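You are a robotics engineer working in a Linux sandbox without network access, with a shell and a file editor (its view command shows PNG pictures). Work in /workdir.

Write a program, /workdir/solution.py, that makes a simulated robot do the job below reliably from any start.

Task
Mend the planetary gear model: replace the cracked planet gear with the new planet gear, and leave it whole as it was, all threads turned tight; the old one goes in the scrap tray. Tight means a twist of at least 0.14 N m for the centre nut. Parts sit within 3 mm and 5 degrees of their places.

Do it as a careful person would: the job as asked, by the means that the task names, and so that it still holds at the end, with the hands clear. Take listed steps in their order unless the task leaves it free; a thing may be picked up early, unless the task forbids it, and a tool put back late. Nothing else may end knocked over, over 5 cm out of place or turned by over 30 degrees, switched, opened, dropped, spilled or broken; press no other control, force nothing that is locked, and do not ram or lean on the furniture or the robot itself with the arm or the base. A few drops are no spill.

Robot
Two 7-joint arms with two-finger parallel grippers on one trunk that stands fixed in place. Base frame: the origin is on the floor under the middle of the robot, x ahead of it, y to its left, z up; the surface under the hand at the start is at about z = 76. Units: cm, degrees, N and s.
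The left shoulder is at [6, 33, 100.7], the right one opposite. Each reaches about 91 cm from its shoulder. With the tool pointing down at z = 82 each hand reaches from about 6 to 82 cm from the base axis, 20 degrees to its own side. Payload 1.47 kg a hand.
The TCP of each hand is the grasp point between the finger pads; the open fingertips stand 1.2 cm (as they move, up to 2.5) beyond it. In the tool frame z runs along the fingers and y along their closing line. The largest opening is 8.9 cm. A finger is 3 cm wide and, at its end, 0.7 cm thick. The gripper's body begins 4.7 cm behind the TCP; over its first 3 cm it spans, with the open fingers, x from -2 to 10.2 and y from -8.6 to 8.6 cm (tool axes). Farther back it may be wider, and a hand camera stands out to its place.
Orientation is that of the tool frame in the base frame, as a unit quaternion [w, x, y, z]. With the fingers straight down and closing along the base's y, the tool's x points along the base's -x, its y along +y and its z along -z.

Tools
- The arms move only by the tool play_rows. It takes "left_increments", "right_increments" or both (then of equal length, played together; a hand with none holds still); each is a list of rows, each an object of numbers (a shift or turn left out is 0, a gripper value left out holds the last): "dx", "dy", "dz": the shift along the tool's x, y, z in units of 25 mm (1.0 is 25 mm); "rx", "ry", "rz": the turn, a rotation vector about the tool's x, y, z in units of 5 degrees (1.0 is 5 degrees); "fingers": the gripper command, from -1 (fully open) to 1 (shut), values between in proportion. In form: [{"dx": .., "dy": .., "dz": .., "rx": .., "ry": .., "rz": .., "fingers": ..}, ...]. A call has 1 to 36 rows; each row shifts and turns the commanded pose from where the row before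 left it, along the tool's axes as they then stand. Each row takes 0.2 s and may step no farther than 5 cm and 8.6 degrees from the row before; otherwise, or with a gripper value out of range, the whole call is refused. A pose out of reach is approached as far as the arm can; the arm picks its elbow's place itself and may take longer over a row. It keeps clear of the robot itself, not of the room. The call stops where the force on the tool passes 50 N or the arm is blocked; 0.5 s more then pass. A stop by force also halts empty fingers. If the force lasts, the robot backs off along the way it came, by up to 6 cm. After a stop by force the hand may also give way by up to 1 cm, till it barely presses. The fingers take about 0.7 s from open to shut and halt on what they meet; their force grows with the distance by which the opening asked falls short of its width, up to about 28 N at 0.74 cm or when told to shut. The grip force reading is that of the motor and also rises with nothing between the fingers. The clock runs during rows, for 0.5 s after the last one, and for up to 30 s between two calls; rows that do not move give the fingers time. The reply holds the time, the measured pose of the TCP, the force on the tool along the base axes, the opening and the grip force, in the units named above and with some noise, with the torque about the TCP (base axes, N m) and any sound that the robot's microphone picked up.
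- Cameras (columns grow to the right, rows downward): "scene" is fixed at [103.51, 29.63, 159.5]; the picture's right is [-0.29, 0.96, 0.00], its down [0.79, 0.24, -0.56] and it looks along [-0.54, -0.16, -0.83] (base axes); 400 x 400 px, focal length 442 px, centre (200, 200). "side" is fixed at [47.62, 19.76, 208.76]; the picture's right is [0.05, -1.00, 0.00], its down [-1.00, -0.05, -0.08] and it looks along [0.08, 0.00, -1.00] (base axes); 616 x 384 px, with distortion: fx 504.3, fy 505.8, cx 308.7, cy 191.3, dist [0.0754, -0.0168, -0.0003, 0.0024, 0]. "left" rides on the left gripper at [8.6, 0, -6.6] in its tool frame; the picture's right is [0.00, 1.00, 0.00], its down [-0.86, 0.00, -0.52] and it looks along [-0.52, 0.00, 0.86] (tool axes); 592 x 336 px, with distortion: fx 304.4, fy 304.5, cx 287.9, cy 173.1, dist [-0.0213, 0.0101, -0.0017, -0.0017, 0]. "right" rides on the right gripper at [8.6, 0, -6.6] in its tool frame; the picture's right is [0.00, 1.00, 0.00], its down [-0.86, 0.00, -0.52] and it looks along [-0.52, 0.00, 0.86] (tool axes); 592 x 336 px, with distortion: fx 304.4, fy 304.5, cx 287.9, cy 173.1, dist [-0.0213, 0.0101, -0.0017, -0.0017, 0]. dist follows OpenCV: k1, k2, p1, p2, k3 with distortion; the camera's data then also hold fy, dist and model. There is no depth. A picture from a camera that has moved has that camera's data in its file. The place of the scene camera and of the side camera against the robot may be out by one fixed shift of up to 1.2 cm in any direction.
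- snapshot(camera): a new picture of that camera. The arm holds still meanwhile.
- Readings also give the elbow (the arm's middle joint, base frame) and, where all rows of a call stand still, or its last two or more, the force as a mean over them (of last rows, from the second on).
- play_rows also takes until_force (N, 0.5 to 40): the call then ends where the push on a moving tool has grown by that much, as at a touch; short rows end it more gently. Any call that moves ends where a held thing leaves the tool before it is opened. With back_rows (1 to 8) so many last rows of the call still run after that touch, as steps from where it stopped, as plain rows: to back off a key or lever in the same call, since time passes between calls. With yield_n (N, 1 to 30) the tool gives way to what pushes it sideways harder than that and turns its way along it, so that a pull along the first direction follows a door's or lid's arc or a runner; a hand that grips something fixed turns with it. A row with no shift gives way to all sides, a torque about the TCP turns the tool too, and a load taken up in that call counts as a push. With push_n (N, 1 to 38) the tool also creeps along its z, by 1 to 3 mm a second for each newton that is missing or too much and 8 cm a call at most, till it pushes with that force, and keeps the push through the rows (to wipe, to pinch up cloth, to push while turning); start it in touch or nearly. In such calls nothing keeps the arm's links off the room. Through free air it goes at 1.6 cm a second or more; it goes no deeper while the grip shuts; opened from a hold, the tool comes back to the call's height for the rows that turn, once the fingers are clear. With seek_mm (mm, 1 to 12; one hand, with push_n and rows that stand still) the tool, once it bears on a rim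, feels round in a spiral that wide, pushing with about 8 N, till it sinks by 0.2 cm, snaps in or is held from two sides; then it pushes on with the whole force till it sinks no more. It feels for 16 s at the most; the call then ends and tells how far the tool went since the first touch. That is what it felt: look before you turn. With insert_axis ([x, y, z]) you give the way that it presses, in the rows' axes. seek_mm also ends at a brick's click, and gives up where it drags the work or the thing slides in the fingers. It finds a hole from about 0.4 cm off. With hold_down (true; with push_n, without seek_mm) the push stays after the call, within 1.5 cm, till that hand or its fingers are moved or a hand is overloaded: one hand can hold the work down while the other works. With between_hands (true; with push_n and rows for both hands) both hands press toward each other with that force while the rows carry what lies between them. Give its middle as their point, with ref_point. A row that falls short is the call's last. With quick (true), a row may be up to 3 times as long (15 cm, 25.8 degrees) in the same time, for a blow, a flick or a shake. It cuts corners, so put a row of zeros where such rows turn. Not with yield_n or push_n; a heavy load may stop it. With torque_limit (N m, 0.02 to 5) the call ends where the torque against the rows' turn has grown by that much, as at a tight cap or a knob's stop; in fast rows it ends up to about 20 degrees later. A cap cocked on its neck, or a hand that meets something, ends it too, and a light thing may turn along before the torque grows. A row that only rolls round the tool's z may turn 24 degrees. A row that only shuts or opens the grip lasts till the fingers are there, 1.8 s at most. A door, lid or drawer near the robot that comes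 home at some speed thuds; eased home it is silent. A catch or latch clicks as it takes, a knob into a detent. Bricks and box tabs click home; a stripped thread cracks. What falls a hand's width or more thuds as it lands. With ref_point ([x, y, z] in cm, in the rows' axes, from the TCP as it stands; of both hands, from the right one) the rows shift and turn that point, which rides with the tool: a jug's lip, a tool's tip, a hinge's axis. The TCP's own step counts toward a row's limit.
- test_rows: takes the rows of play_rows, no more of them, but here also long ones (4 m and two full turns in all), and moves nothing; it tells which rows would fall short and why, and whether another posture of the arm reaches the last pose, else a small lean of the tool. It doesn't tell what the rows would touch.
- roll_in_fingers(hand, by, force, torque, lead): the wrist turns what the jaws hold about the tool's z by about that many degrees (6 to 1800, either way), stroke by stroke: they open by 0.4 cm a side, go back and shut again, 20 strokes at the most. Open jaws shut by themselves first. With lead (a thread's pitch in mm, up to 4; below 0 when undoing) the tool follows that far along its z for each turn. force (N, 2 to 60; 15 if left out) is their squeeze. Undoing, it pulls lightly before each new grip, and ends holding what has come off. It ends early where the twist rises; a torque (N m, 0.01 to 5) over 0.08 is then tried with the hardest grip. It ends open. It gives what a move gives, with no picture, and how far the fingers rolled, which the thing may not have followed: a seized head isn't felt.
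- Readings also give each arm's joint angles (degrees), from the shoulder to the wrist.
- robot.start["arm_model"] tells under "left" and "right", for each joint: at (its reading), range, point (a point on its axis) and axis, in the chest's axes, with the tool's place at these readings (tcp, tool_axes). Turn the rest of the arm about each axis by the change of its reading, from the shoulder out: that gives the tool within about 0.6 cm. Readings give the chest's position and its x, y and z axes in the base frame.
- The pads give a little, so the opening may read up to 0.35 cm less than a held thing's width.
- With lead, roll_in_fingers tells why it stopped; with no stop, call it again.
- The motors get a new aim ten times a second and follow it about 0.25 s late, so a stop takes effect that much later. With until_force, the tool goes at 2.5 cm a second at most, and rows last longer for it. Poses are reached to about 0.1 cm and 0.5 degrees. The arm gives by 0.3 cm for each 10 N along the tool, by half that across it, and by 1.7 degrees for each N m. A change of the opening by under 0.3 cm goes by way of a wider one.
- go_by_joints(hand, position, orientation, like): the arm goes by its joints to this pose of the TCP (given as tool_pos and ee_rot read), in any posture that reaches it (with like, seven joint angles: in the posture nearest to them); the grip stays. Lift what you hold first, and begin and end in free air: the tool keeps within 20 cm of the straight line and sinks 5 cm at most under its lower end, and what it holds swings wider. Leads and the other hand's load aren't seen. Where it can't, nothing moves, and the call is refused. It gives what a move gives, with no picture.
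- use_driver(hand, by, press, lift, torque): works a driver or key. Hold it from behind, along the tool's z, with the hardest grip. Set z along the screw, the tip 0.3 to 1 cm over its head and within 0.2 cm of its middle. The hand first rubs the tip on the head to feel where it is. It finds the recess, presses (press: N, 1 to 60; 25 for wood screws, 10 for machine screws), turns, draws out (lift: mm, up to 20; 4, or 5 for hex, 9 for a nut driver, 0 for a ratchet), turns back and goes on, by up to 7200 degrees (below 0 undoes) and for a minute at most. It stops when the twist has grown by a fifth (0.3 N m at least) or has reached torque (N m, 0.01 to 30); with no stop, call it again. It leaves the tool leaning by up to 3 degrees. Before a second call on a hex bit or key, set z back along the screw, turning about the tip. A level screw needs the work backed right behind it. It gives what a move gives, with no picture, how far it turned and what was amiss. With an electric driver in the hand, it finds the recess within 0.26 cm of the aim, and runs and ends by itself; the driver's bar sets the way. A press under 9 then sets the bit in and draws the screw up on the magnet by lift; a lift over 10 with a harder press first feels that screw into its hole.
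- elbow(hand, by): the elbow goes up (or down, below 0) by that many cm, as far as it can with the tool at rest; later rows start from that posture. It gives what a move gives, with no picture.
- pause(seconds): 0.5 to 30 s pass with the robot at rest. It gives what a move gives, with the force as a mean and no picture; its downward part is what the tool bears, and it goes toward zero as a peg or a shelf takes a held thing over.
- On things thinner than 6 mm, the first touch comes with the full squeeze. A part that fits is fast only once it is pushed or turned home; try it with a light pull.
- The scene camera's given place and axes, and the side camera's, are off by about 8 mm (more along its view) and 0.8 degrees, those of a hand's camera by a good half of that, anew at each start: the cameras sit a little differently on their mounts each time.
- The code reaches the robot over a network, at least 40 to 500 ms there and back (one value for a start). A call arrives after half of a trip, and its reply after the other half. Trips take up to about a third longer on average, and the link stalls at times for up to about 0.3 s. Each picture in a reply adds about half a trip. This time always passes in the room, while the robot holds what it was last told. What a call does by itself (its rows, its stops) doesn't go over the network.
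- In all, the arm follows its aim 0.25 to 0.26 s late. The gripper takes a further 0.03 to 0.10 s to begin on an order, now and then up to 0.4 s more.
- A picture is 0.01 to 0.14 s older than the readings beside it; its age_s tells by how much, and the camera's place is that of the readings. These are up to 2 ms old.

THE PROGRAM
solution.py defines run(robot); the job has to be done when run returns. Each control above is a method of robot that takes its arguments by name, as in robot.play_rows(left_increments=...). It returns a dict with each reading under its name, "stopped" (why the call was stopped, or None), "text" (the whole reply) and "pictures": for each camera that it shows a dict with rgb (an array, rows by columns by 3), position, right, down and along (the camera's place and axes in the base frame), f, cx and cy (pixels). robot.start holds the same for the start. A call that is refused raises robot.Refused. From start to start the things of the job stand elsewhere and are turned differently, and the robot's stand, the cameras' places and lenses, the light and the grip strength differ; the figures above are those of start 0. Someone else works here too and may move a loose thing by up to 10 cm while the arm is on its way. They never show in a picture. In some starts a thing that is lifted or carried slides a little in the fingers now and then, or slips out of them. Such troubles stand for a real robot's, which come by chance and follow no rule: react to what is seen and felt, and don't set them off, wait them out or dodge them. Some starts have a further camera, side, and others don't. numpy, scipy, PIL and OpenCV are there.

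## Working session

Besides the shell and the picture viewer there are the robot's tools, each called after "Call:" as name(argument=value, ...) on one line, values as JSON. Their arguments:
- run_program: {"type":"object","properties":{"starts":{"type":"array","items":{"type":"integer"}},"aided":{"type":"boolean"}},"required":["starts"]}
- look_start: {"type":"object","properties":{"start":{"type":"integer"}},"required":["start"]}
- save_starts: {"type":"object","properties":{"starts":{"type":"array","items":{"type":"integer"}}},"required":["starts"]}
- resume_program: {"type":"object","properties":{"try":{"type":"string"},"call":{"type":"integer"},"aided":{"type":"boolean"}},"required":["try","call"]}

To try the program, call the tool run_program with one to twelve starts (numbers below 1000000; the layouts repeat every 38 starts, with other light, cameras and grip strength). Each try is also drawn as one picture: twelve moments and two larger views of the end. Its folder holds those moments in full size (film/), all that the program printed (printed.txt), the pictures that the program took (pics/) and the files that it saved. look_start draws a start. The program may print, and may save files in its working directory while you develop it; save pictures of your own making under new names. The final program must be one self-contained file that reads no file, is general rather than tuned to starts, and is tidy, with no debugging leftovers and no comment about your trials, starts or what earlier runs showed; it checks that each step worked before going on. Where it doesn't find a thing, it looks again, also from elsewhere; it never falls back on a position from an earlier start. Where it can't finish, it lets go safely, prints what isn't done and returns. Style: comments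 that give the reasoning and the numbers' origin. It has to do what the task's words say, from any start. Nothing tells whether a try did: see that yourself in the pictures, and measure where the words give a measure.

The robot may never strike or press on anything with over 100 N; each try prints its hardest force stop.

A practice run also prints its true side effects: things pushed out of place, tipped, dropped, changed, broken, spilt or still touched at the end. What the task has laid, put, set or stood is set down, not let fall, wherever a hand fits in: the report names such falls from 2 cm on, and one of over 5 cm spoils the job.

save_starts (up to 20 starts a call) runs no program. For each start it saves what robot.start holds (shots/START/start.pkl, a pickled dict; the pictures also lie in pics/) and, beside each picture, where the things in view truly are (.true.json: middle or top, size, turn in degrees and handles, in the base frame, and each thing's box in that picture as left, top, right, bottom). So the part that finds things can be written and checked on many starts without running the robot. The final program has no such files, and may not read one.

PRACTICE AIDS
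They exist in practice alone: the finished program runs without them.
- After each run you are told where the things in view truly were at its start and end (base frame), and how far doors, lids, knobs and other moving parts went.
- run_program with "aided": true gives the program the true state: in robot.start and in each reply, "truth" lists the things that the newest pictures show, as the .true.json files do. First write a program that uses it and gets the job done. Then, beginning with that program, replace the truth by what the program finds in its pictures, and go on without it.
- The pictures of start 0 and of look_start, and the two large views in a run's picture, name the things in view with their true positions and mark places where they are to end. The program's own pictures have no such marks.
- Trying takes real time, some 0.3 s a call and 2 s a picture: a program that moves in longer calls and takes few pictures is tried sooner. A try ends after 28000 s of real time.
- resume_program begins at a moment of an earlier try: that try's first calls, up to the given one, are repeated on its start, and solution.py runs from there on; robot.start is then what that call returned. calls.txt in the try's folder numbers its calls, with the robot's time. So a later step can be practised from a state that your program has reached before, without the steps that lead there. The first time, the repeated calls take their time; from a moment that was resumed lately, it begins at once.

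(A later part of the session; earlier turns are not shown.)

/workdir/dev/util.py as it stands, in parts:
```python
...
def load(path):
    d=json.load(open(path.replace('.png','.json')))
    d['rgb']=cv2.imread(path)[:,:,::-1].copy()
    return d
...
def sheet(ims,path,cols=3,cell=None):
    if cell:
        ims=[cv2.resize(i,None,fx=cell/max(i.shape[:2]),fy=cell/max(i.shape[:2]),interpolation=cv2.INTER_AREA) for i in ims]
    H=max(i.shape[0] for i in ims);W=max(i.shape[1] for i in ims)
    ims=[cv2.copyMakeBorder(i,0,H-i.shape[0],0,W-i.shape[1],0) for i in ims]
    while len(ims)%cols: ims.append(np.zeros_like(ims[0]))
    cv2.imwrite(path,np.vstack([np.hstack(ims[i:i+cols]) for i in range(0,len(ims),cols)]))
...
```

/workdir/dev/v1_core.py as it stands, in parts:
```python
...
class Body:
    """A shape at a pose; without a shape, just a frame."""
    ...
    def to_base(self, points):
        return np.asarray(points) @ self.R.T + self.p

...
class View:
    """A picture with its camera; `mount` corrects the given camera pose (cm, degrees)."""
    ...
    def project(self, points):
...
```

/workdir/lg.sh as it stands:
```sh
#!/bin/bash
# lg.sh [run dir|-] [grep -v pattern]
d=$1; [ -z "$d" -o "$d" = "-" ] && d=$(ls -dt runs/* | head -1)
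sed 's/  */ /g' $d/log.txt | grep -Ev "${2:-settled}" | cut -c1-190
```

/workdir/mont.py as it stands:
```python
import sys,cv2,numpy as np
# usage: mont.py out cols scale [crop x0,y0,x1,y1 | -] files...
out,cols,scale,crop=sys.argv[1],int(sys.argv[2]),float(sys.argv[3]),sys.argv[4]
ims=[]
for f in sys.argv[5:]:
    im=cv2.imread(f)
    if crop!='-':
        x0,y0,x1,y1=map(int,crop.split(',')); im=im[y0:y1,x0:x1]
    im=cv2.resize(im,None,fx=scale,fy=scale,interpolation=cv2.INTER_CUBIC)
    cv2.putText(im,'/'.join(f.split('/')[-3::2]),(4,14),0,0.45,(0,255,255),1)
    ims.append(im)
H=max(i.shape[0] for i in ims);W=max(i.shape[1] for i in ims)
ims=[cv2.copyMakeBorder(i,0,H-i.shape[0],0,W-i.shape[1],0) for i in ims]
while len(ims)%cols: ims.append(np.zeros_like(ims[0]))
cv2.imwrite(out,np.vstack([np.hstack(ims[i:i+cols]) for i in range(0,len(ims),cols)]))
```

```bash
cd /workdir; ./lg.sh - "settled|pose cost| look " | head -170
```

```text
 sighting gear model [56.9 16.2 76. ] 0.54
 confirm gear model [57.33 16.02 76.68] -90.4 tilt 0.0 share 0.69 colour 0.82
 confirm gear model [56.44 15.49 76.77] -90.1 tilt 0.0 share 0.76 colour 0.88
 confirm gear model [57.25 15.53 76.77] -90.2 tilt 0.0 share 0.76 colour 0.89
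 confirm gear model [57.22 16.34 76.74] -90.2 tilt 0.0 share 0.66 colour 0.8
 confirm gear model [56.4 16.32 76.76] -90.1 tilt 0.0 share 0.73 colour 0.84
survey [ 0.15 0.05 0.93 -0.04 0.15 0.02] [ 56.83 15.93 75.97 -90.07 -0.07 -0.07 59.94 3.28] [0.8 0.89 0.67 0.79 0.66 0.69 0.54 0.72 0.9 0.69 0.95 0.71]
orange [0.21 0.65 0.94]
===== taking the centre nut off t 81.9
 model [ 56.82 15.95 75.97 -90.17 -0.01 0.15 59.21 2.44] [0.69 0.97 0.7 0.85 0.67 0.74 0.33 0.87 0.8 0.67 1. 0.68]
 confirm centre nut [56.81 15.95 84.87] -88.1 tilt 0.5 share 0.68 colour 0.82
grip centre nut [56.83 16.01 87.54] 32 [-0. 0.] w 2.6 F [-0.5 1. 0.3]
stroke 62 321 to go 1986 w 2.79 F [-1.7 0.1 -0.2] J7 154.3
stroke 6 321 to go 1686 w 2.88 F [-1.2 2.7 0.8] J7 154.4
stroke 6 321 to go 1386 w 2.88 F [ 0. 0.9 -0.7] J7 154.2
stroke 6 321 to go 1086 w 2.87 F [0.6 2.4 0.4] J7 154.5
stroke 6 321 to go 786 w 2.88 F [-0.9 2.8 -0.5] J7 154.4
stroke 6 321 to go 486 w 2.87 F [2.3 0.3 0. ] J7 154.4
stroke 6 321 to go 171 w 2.69 F [-2.4 2.2 2.2] J7 154.3
 pull False
stroke 21 321 to go -129 w 2.68 F [-0.6 2.4 -0.9] J7 154.9
 pull True
 grasp [-0.05 -0.1 2.72] share 0.66 tilt 0.5 off axis [-0.21 -0.07 -1.19]
 touch -0.01
 confirm centre nut [48.68 0.24 75.97] 24.5 tilt 0.0 share 0.86 colour 0.77
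===== taking the crank collar off t 226.9
 model [ 56.85 16.04 75.97 -89.61 0.05 -0.1 60.08 2.23] [0.71 0.98 0.67 0.7 0.33 0.7 0.71 0.79 0.92 0.76 0.66]
 confirm crank collar [56.85 16.04 83.67] -87.3 tilt 0.5 share 0.88 colour 0.91
grip crank collar [56.78 16.11 86.39] 153 [-0. -0.] w 2.2 F [-0.4 0.1 0.2]
 grasp [-0.01 -0.09 2.73] share 0.85 tilt 0.8 off axis [-0.05 -0. 0.09]
 touch -0.07
 confirm crank collar [41.07 13.46 75.97] -0.1 tilt 0.0 share 0.89 colour 0.95
===== taking the sun crank off t 263.5
 model [ 56.82 16.06 75.97 -89.62 0.13 -0.13 59.8 2.23] [0.69 0.98 0.67 0.65 0.64 0.69 0.73 0.72 0.87 0.69]
 confirm sun crank [56.82 16.06 82.46] -29.7 tilt 1.7 share 0.83 colour 1.0
grip sun crank [56.84 16.05 85.17] 150 [-0. -0.] w 2.45 F [-0.1 1.2 0.3]
 grasp [-0.07 -0.09 2.71] share 0.83 tilt 2.3 off axis [-0.02 0.04 0.09]
MISHAP taking the sun crank off the parking place is taken
MISHAP taking the sun crank off the parking place is taken
MISHAP taking the sun crank off the parking place is taken
MISHAP taking the sun crank off the parking place is taken
MISHAP taking the sun crank off the parking place is taken
MISHAP taking the sun crank off the parking place is taken
MISHAP taking the sun crank off the parking place is taken
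 STOP 338.6 stopped in row 10 (left hand): the held thing left the tool; the commanded pose is now the measured one ['heard: thud'] [49.31 35.73 91. ] w 0.0
MISHAP taking the sun crank off the left hand was stopped
 confirm sun crank [40.53 39.41 75.97] -170.9 tilt 0.0 share 0.3 colour 0.72
 confirm sun crank [57.83 43.81 75.97] -91.0 tilt 0.0 share 0.2 colour 0.68
 sighting sun crank [35.3 38.3 76. ] 0.35
 sighting sun crank [61.5 31.2 76. ] 0.28
 sighting sun crank [58.4 41. 76. ] 0.37
 sighting sun crank [41. 39.6 76. ] 0.42
 confirm sun crank [34.54 38.25 75.97] 9.6 tilt 0.0 share 0.39 colour 0.74
 confirm sun crank [40.83 39.23 75.97] -171.9 tilt 0.0 share 0.44 colour 0.71
 sighting sun crank [58.6 40.7 76. ] 0.36
 sighting sun crank [61.6 31.1 76. ] 0.39
 sighting sun crank [35.5 38.6 76. ] 0.52
 confirm sun crank [35.51 38.38 75.97] 16.1 tilt 0.0 share 0.37 colour 0.74
 confirm sun crank [41.07 39.28 75.97] -171.7 tilt 0.0 share 0.46 colour 0.79
 sighting sun crank [21.5 59. 76. ] 0.31
 sighting sun crank [57.5 40.3 76. ] 0.43
 confirm sun crank [57.54 40.77 75.97] -72.6 tilt 0.0 share 0.38 colour 0.91
 confirm sun crank [60.77 30.7 75.97] 8.9 tilt 0.0 share 0.22 colour 0.77
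 confirm sun crank [66.43 32.26 75.97] -155.8 tilt 0.0 share 0.2 colour 0.76
 confirm sun crank [63.78 42.2 75.97] -179.9 tilt 0.0 share 0.3 colour 0.86
 sighting sun crank [60.6 31. 76. ] 0.42
 confirm sun crank [60.54 31.37 75.97] 107.6 tilt 0.0 share 0.39 colour 0.94
 confirm sun crank [57.48 40.89 75.97] -71.2 tilt 0.0 share 0.31 colour 0.93
 confirm sun crank [67.19 32.71 75.97] -169.9 tilt 0.0 share 0.32 colour 0.95
 confirm sun crank [63.97 41.02 75.97] -72.5 tilt 0.0 share 0.22 colour 0.95
 sighting sun crank [68.6 32.8 76. ] 0.29
 sighting sun crank [66.1 43.1 76. ] 0.4
 confirm sun crank [68.16 32.89 75.97] -154.0 tilt 0.0 share 0.29 colour 0.78
 confirm sun crank [57.57 40.76 75.97] -68.2 tilt 0.0 share 0.21 colour 1.0
 confirm sun crank [64.94 43.09 75.97] -173.3 tilt 0.0 share 0.32 colour 0.87
 confirm sun crank [58.76 34.06 75.97] -83.8 tilt 0.0 share 0.26 colour 0.74
 sighting sun crank [35.5 39. 76. ] 0.48
 confirm sun crank [35.1 38.26 75.97] 12.4 tilt 0.0 share 0.36 colour 0.79
 confirm sun crank [40.91 39.52 75.97] -168.0 tilt 0.0 share 0.35 colour 0.77
 sighting sun crank [58.8 42.1 76. ] 0.34
 sighting sun crank [61.2 32.4 76. ] 0.2
 sighting sun crank [68.3 34.2 76. ] 0.21
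 sighting sun crank [68.7 34.8 76. ] 0.31
 sighting sun crank [66.2 43.8 76. ] 0.4
 sighting sun crank [61.1 32.3 76. ] 0.32
 sighting sun crank [58. 42.6 76. ] 0.3
 sighting sun crank [57.2 40.8 76. ] 0.39
 sighting sun crank [59.3 34.5 76. ] 0.35
 sighting sun crank [65. 43.8 76. ] 0.51
 confirm sun crank [57.66 40.72 75.97] -64.2 tilt 0.0 share 0.3 colour 1.0
 confirm sun crank [65.45 42.78 75.97] -164.0 tilt 0.0 share 0.27 colour 1.0
 confirm sun crank [58.57 34.88 75.97] -83.8 tilt 0.0 share 0.28 colour 0.77
 confirm sun crank [68.01 33.78 75.97] -146.4 tilt 0.0 share 0.21 colour 0.79
 sighting sun crank [67.5 35.2 76. ] 0.28
 sighting sun crank [65.6 42.3 76. ] 0.29
 sighting sun crank [68. 34.9 76. ] 0.36
 sighting sun crank [60.3 0.7 76. ] 0.33
 sighting sun crank [59.1 0.5 76. ] 0.32
END t 426.9 cpu 105 pictures 53
```

```bash
cd /workdir; d=runs/016_start11; ./lg.sh - | grep " look " | sed -n '14,36p'; ls $d/room*; ls $d/pics/*left.png | sed -n '16,36p' | xargs -n1 basename | tr '\n' ' '
```

```text
 look 14 t 229.8 [57. 15.6 90.8] yaw 152 lean [0. 0.] w 3.86
 look 15 t 243.4 [56.8 16. 86.4] yaw 153 lean [-0. -0.] w 2.2
 look 16 t 249.0 [ 49. 16.8 104. ] yaw 159 lean [ -9. -23.] w 2.2
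 look 17 t 251.6 [40.5 6.2 91. ] yaw 159 lean [0. 0.] w 2.2
 look 18 t 263.5 [41. 13.5 90.9] yaw 152 lean [0. 0.] w 3.43
 look 19 t 266.2 [56.8 16.2 90.8] yaw 152 lean [0. 0.] w 3.43
 look 20 t 280.5 [56.8 15.9 85.2] yaw 150 lean [-0. -0.] w 2.45
 look 21 t 286.8 [ 49. 16.6 104. ] yaw 159 lean [ -9. -23.] w 2.45
 look 22 t 289.7 [49.5 35.5 91.1] yaw 159 lean [0. 0.] w 2.45
 look 23 t 293.7 [ 48.9 16.6 104. ] yaw 159 lean [ -9. -23.] w 2.45
 look 24 t 296.6 [49.5 35.9 91. ] yaw 159 lean [0. 0.] w 2.45
 look 25 t 300.6 [ 49. 16.8 104. ] yaw 159 lean [ -9. -23.] w 2.45
 look 26 t 303.4 [49.9 35.5 91. ] yaw 159 lean [0. 0.] w 2.45
 look 27 t 307.5 [ 49.1 16.6 104. ] yaw 159 lean [ -9. -23.] w 2.45
 look 28 t 310.4 [49.6 35.7 91. ] yaw 159 lean [0. 0.] w 2.45
 look 29 t 314.4 [ 49.1 16.5 104.1] yaw 159 lean [ -9. -23.] w 2.45
 look 30 t 317.3 [49.2 35.8 91. ] yaw 159 lean [0. 0.] w 2.45
 look 31 t 321.4 [ 49.1 16.6 104. ] yaw 159 lean [ -9. -23.] w 2.45
 look 32 t 324.2 [49.5 35.6 91. ] yaw 159 lean [0. 0.] w 2.45
 look 33 t 328.4 [ 49. 16.7 104. ] yaw 159 lean [ -9. -23.] w 2.45
 look 34 t 331.3 [49.2 35.5 91. ] yaw 159 lean [0. 0.] w 2.45
 look 35 t 335.3 [ 48.9 16.7 103.9] yaw 159 lean [ -9. -23.] w 2.45
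 look 36 t 342.3 [49.2 35.7 91. ] yaw 159 lean [0. 0.] w 4.02
runs/016_start11/room011.png
runs/016_start11/room012.png
runs/016_start11/room016.png
runs/016_start11/room017.png
runs/016_start11/room021.png
runs/016_start11/room023.png
runs/016_start11/room025.png
runs/016_start11/room027.png
runs/016_start11/room029.png
runs/016_start11/room031.png
runs/016_start11/room033.png
runs/016_start11/room035.png
138_left.png 142_left.png 144_left.png 152_left.png 154_left.png 167_left.png 172_left.png 174_left.png 177_left.png 179_left.png 183_left.png 185_left.png 188_left.png 190_left.png 193_left.png 196_left.png 199_left.png 201_left.png 204_left.png 206_left.png 210_left.png 
```

```bash
cd /workdir; d=runs/016_start11; cat > looks.py <<'E'
# looks.py run n1 n2 ... -> paths of the n-th left pictures
import sys,glob
P=sorted(glob.glob(sys.argv[1]+'/pics/*_left.png'),key=lambda f:int(f.split('/')[-1].split('_')[0]))
P=[p for p in P if '/000_' not in p]
print(' '.join(P[int(n)-1] for n in sys.argv[2:]))
E
python mont.py pics/m.png 3 1.0 - $(python looks.py $d 21 22 37 38) $d/room021.png $d/room016.png
```

```text
(no output)
```

View /workdir/pics/m.png

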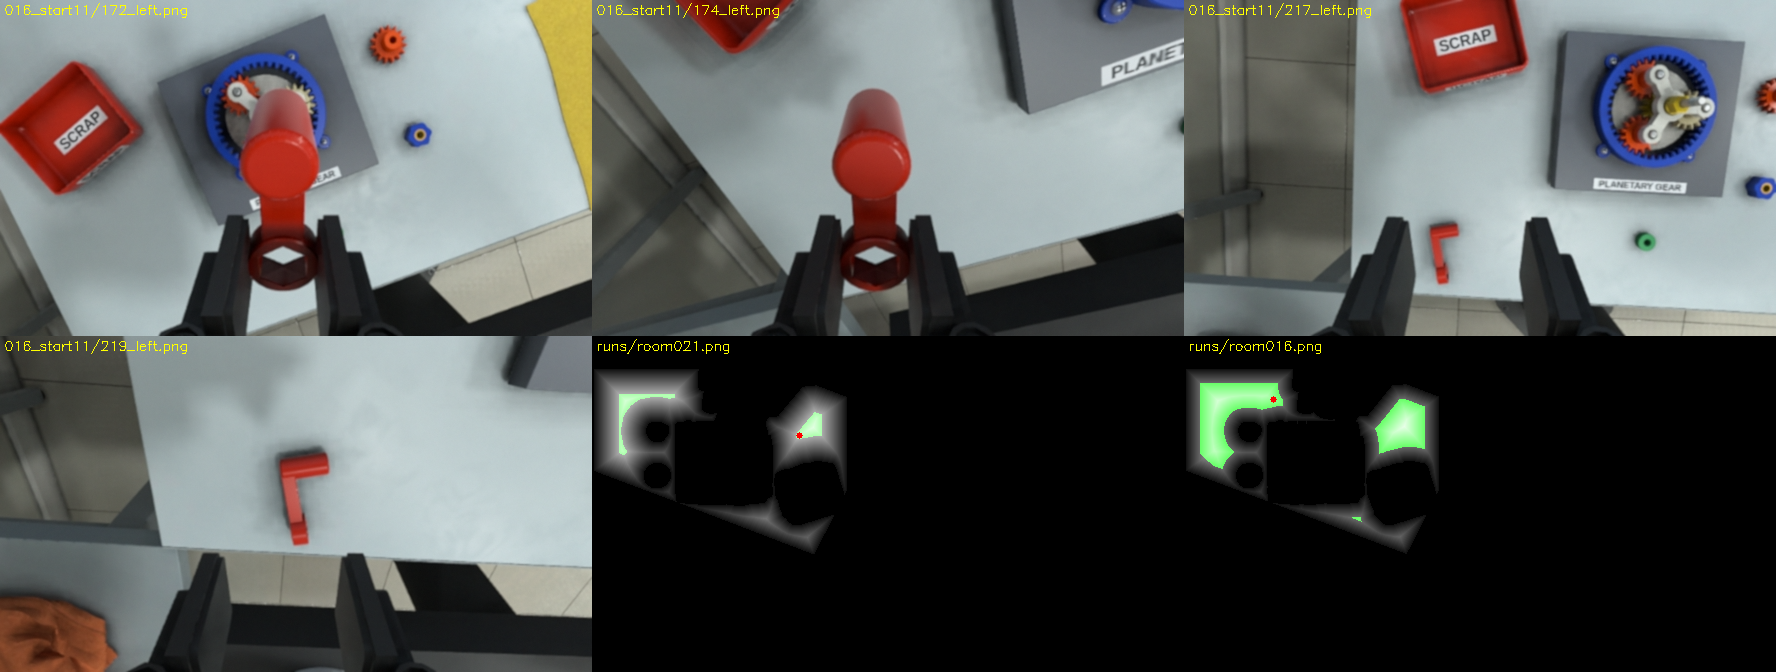

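```bash
cd /workdir; d=runs/016_start11; python - <<'E'
import cv2,glob,numpy as np
for f in ('head','v1_core','v2_parts','v3_find','util'): exec(open(f'dev/{f}.py').read())
import pickle
d='runs/016_start11'
V=pickle.load(open(d+'/views.pkl','rb'))
P=[p for p in sorted(glob.glob(d+'/pics/*_left.png')) if '/000_' not in p]
for n in (10,15,20,22,24):
    r=V[n-1]; v=View(load(P[n-1]),r['mount']); T=Body(None,*r['tool'])
    g=v.rgb.mean(2); out=[]
    for row in (222,226):
        line=g[row]; c=int(v.project(T.to_base([1.5,0,2.5]))[0])
        dark=np.flatnonzero(line[c-75:c+75]<(np.median(line[c-75:c+75])+line[c-75:c+75].min())/2)+c-75
        out.append((dark.min(),dark.max(),(dark.min()+dark.max())/2))
    print(n,r['w'],v.project(T.to_base([1.5,0,2.5])).round(1),out, v.centre)
ims=[cv2.imread(f) for f in sorted(glob.glob(d+'/o*grasp*.jpg'))]+[cv2.imread(glob.glob(d+'/o*survey*.jpg')[0])]
sheet(ims,'pics/m.png',4,cell=480)
E
```

```text
10 2.68 [285.2 212.9] [(np.int64(224), np.int64(341), np.float64(282.5)), (np.int64(226), np.int64(341), np.float64(283.5))] [287.9 173.1]
15 2.2 [285.2 212.9] [(np.int64(210), np.int64(355), np.float64(282.5)), (np.int64(210), np.int64(356), np.float64(283.0))] [287.9 173.1]
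20 2.45 [285.2 212.9] [(np.int64(228), np.int64(325), np.float64(276.5)), (np.int64(356), np.int64(359), np.float64(357.5))] [287.9 173.1]
22 2.45 [285.2 212.9] [(np.int64(228), np.int64(337), np.float64(282.5)), (np.int64(227), np.int64(338), np.float64(282.5))] [287.9 173.1]
24 2.45 [285.2 212.9] [(np.int64(228), np.int64(337), np.float64(282.5)), (np.int64(232), np.int64(338), np.float64(285.0))] [287.9 173.1]
```

View /workdir/pics/m.png

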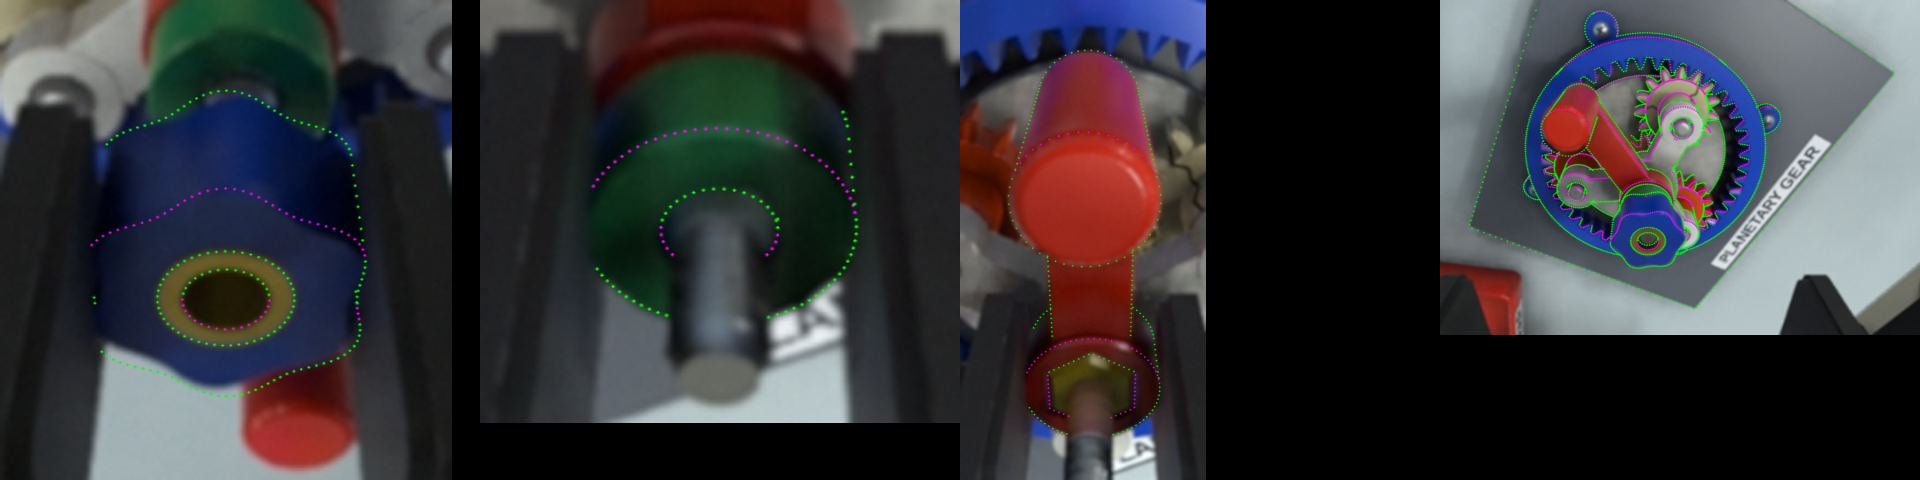

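```bash
cd /workdir && ls && wc -l dev/*.py
```

```text
aided.py
body.py
build.py
dev
lg.sh
lib.py
looks.py
mont.py
pics
probe_head.py
runs
shots
solution.py
start0
summ.py
summ.txt
summ2.py
  156 dev/a1_arm.py
  271 dev/a2_scene.py
  469 dev/a3_job.py
   33 dev/devtools.py
   35 dev/geo1.py
   22 dev/geo2.py
   30 dev/geo3.py
   13 dev/head.py
   51 dev/probe_nut.py
   50 dev/probe_nut2.py
   19 dev/t_search.py
   57 dev/util.py
  350 dev/v1_core.py
  138 dev/v2_parts.py
   90 dev/v3_find.py
 1784 total
```

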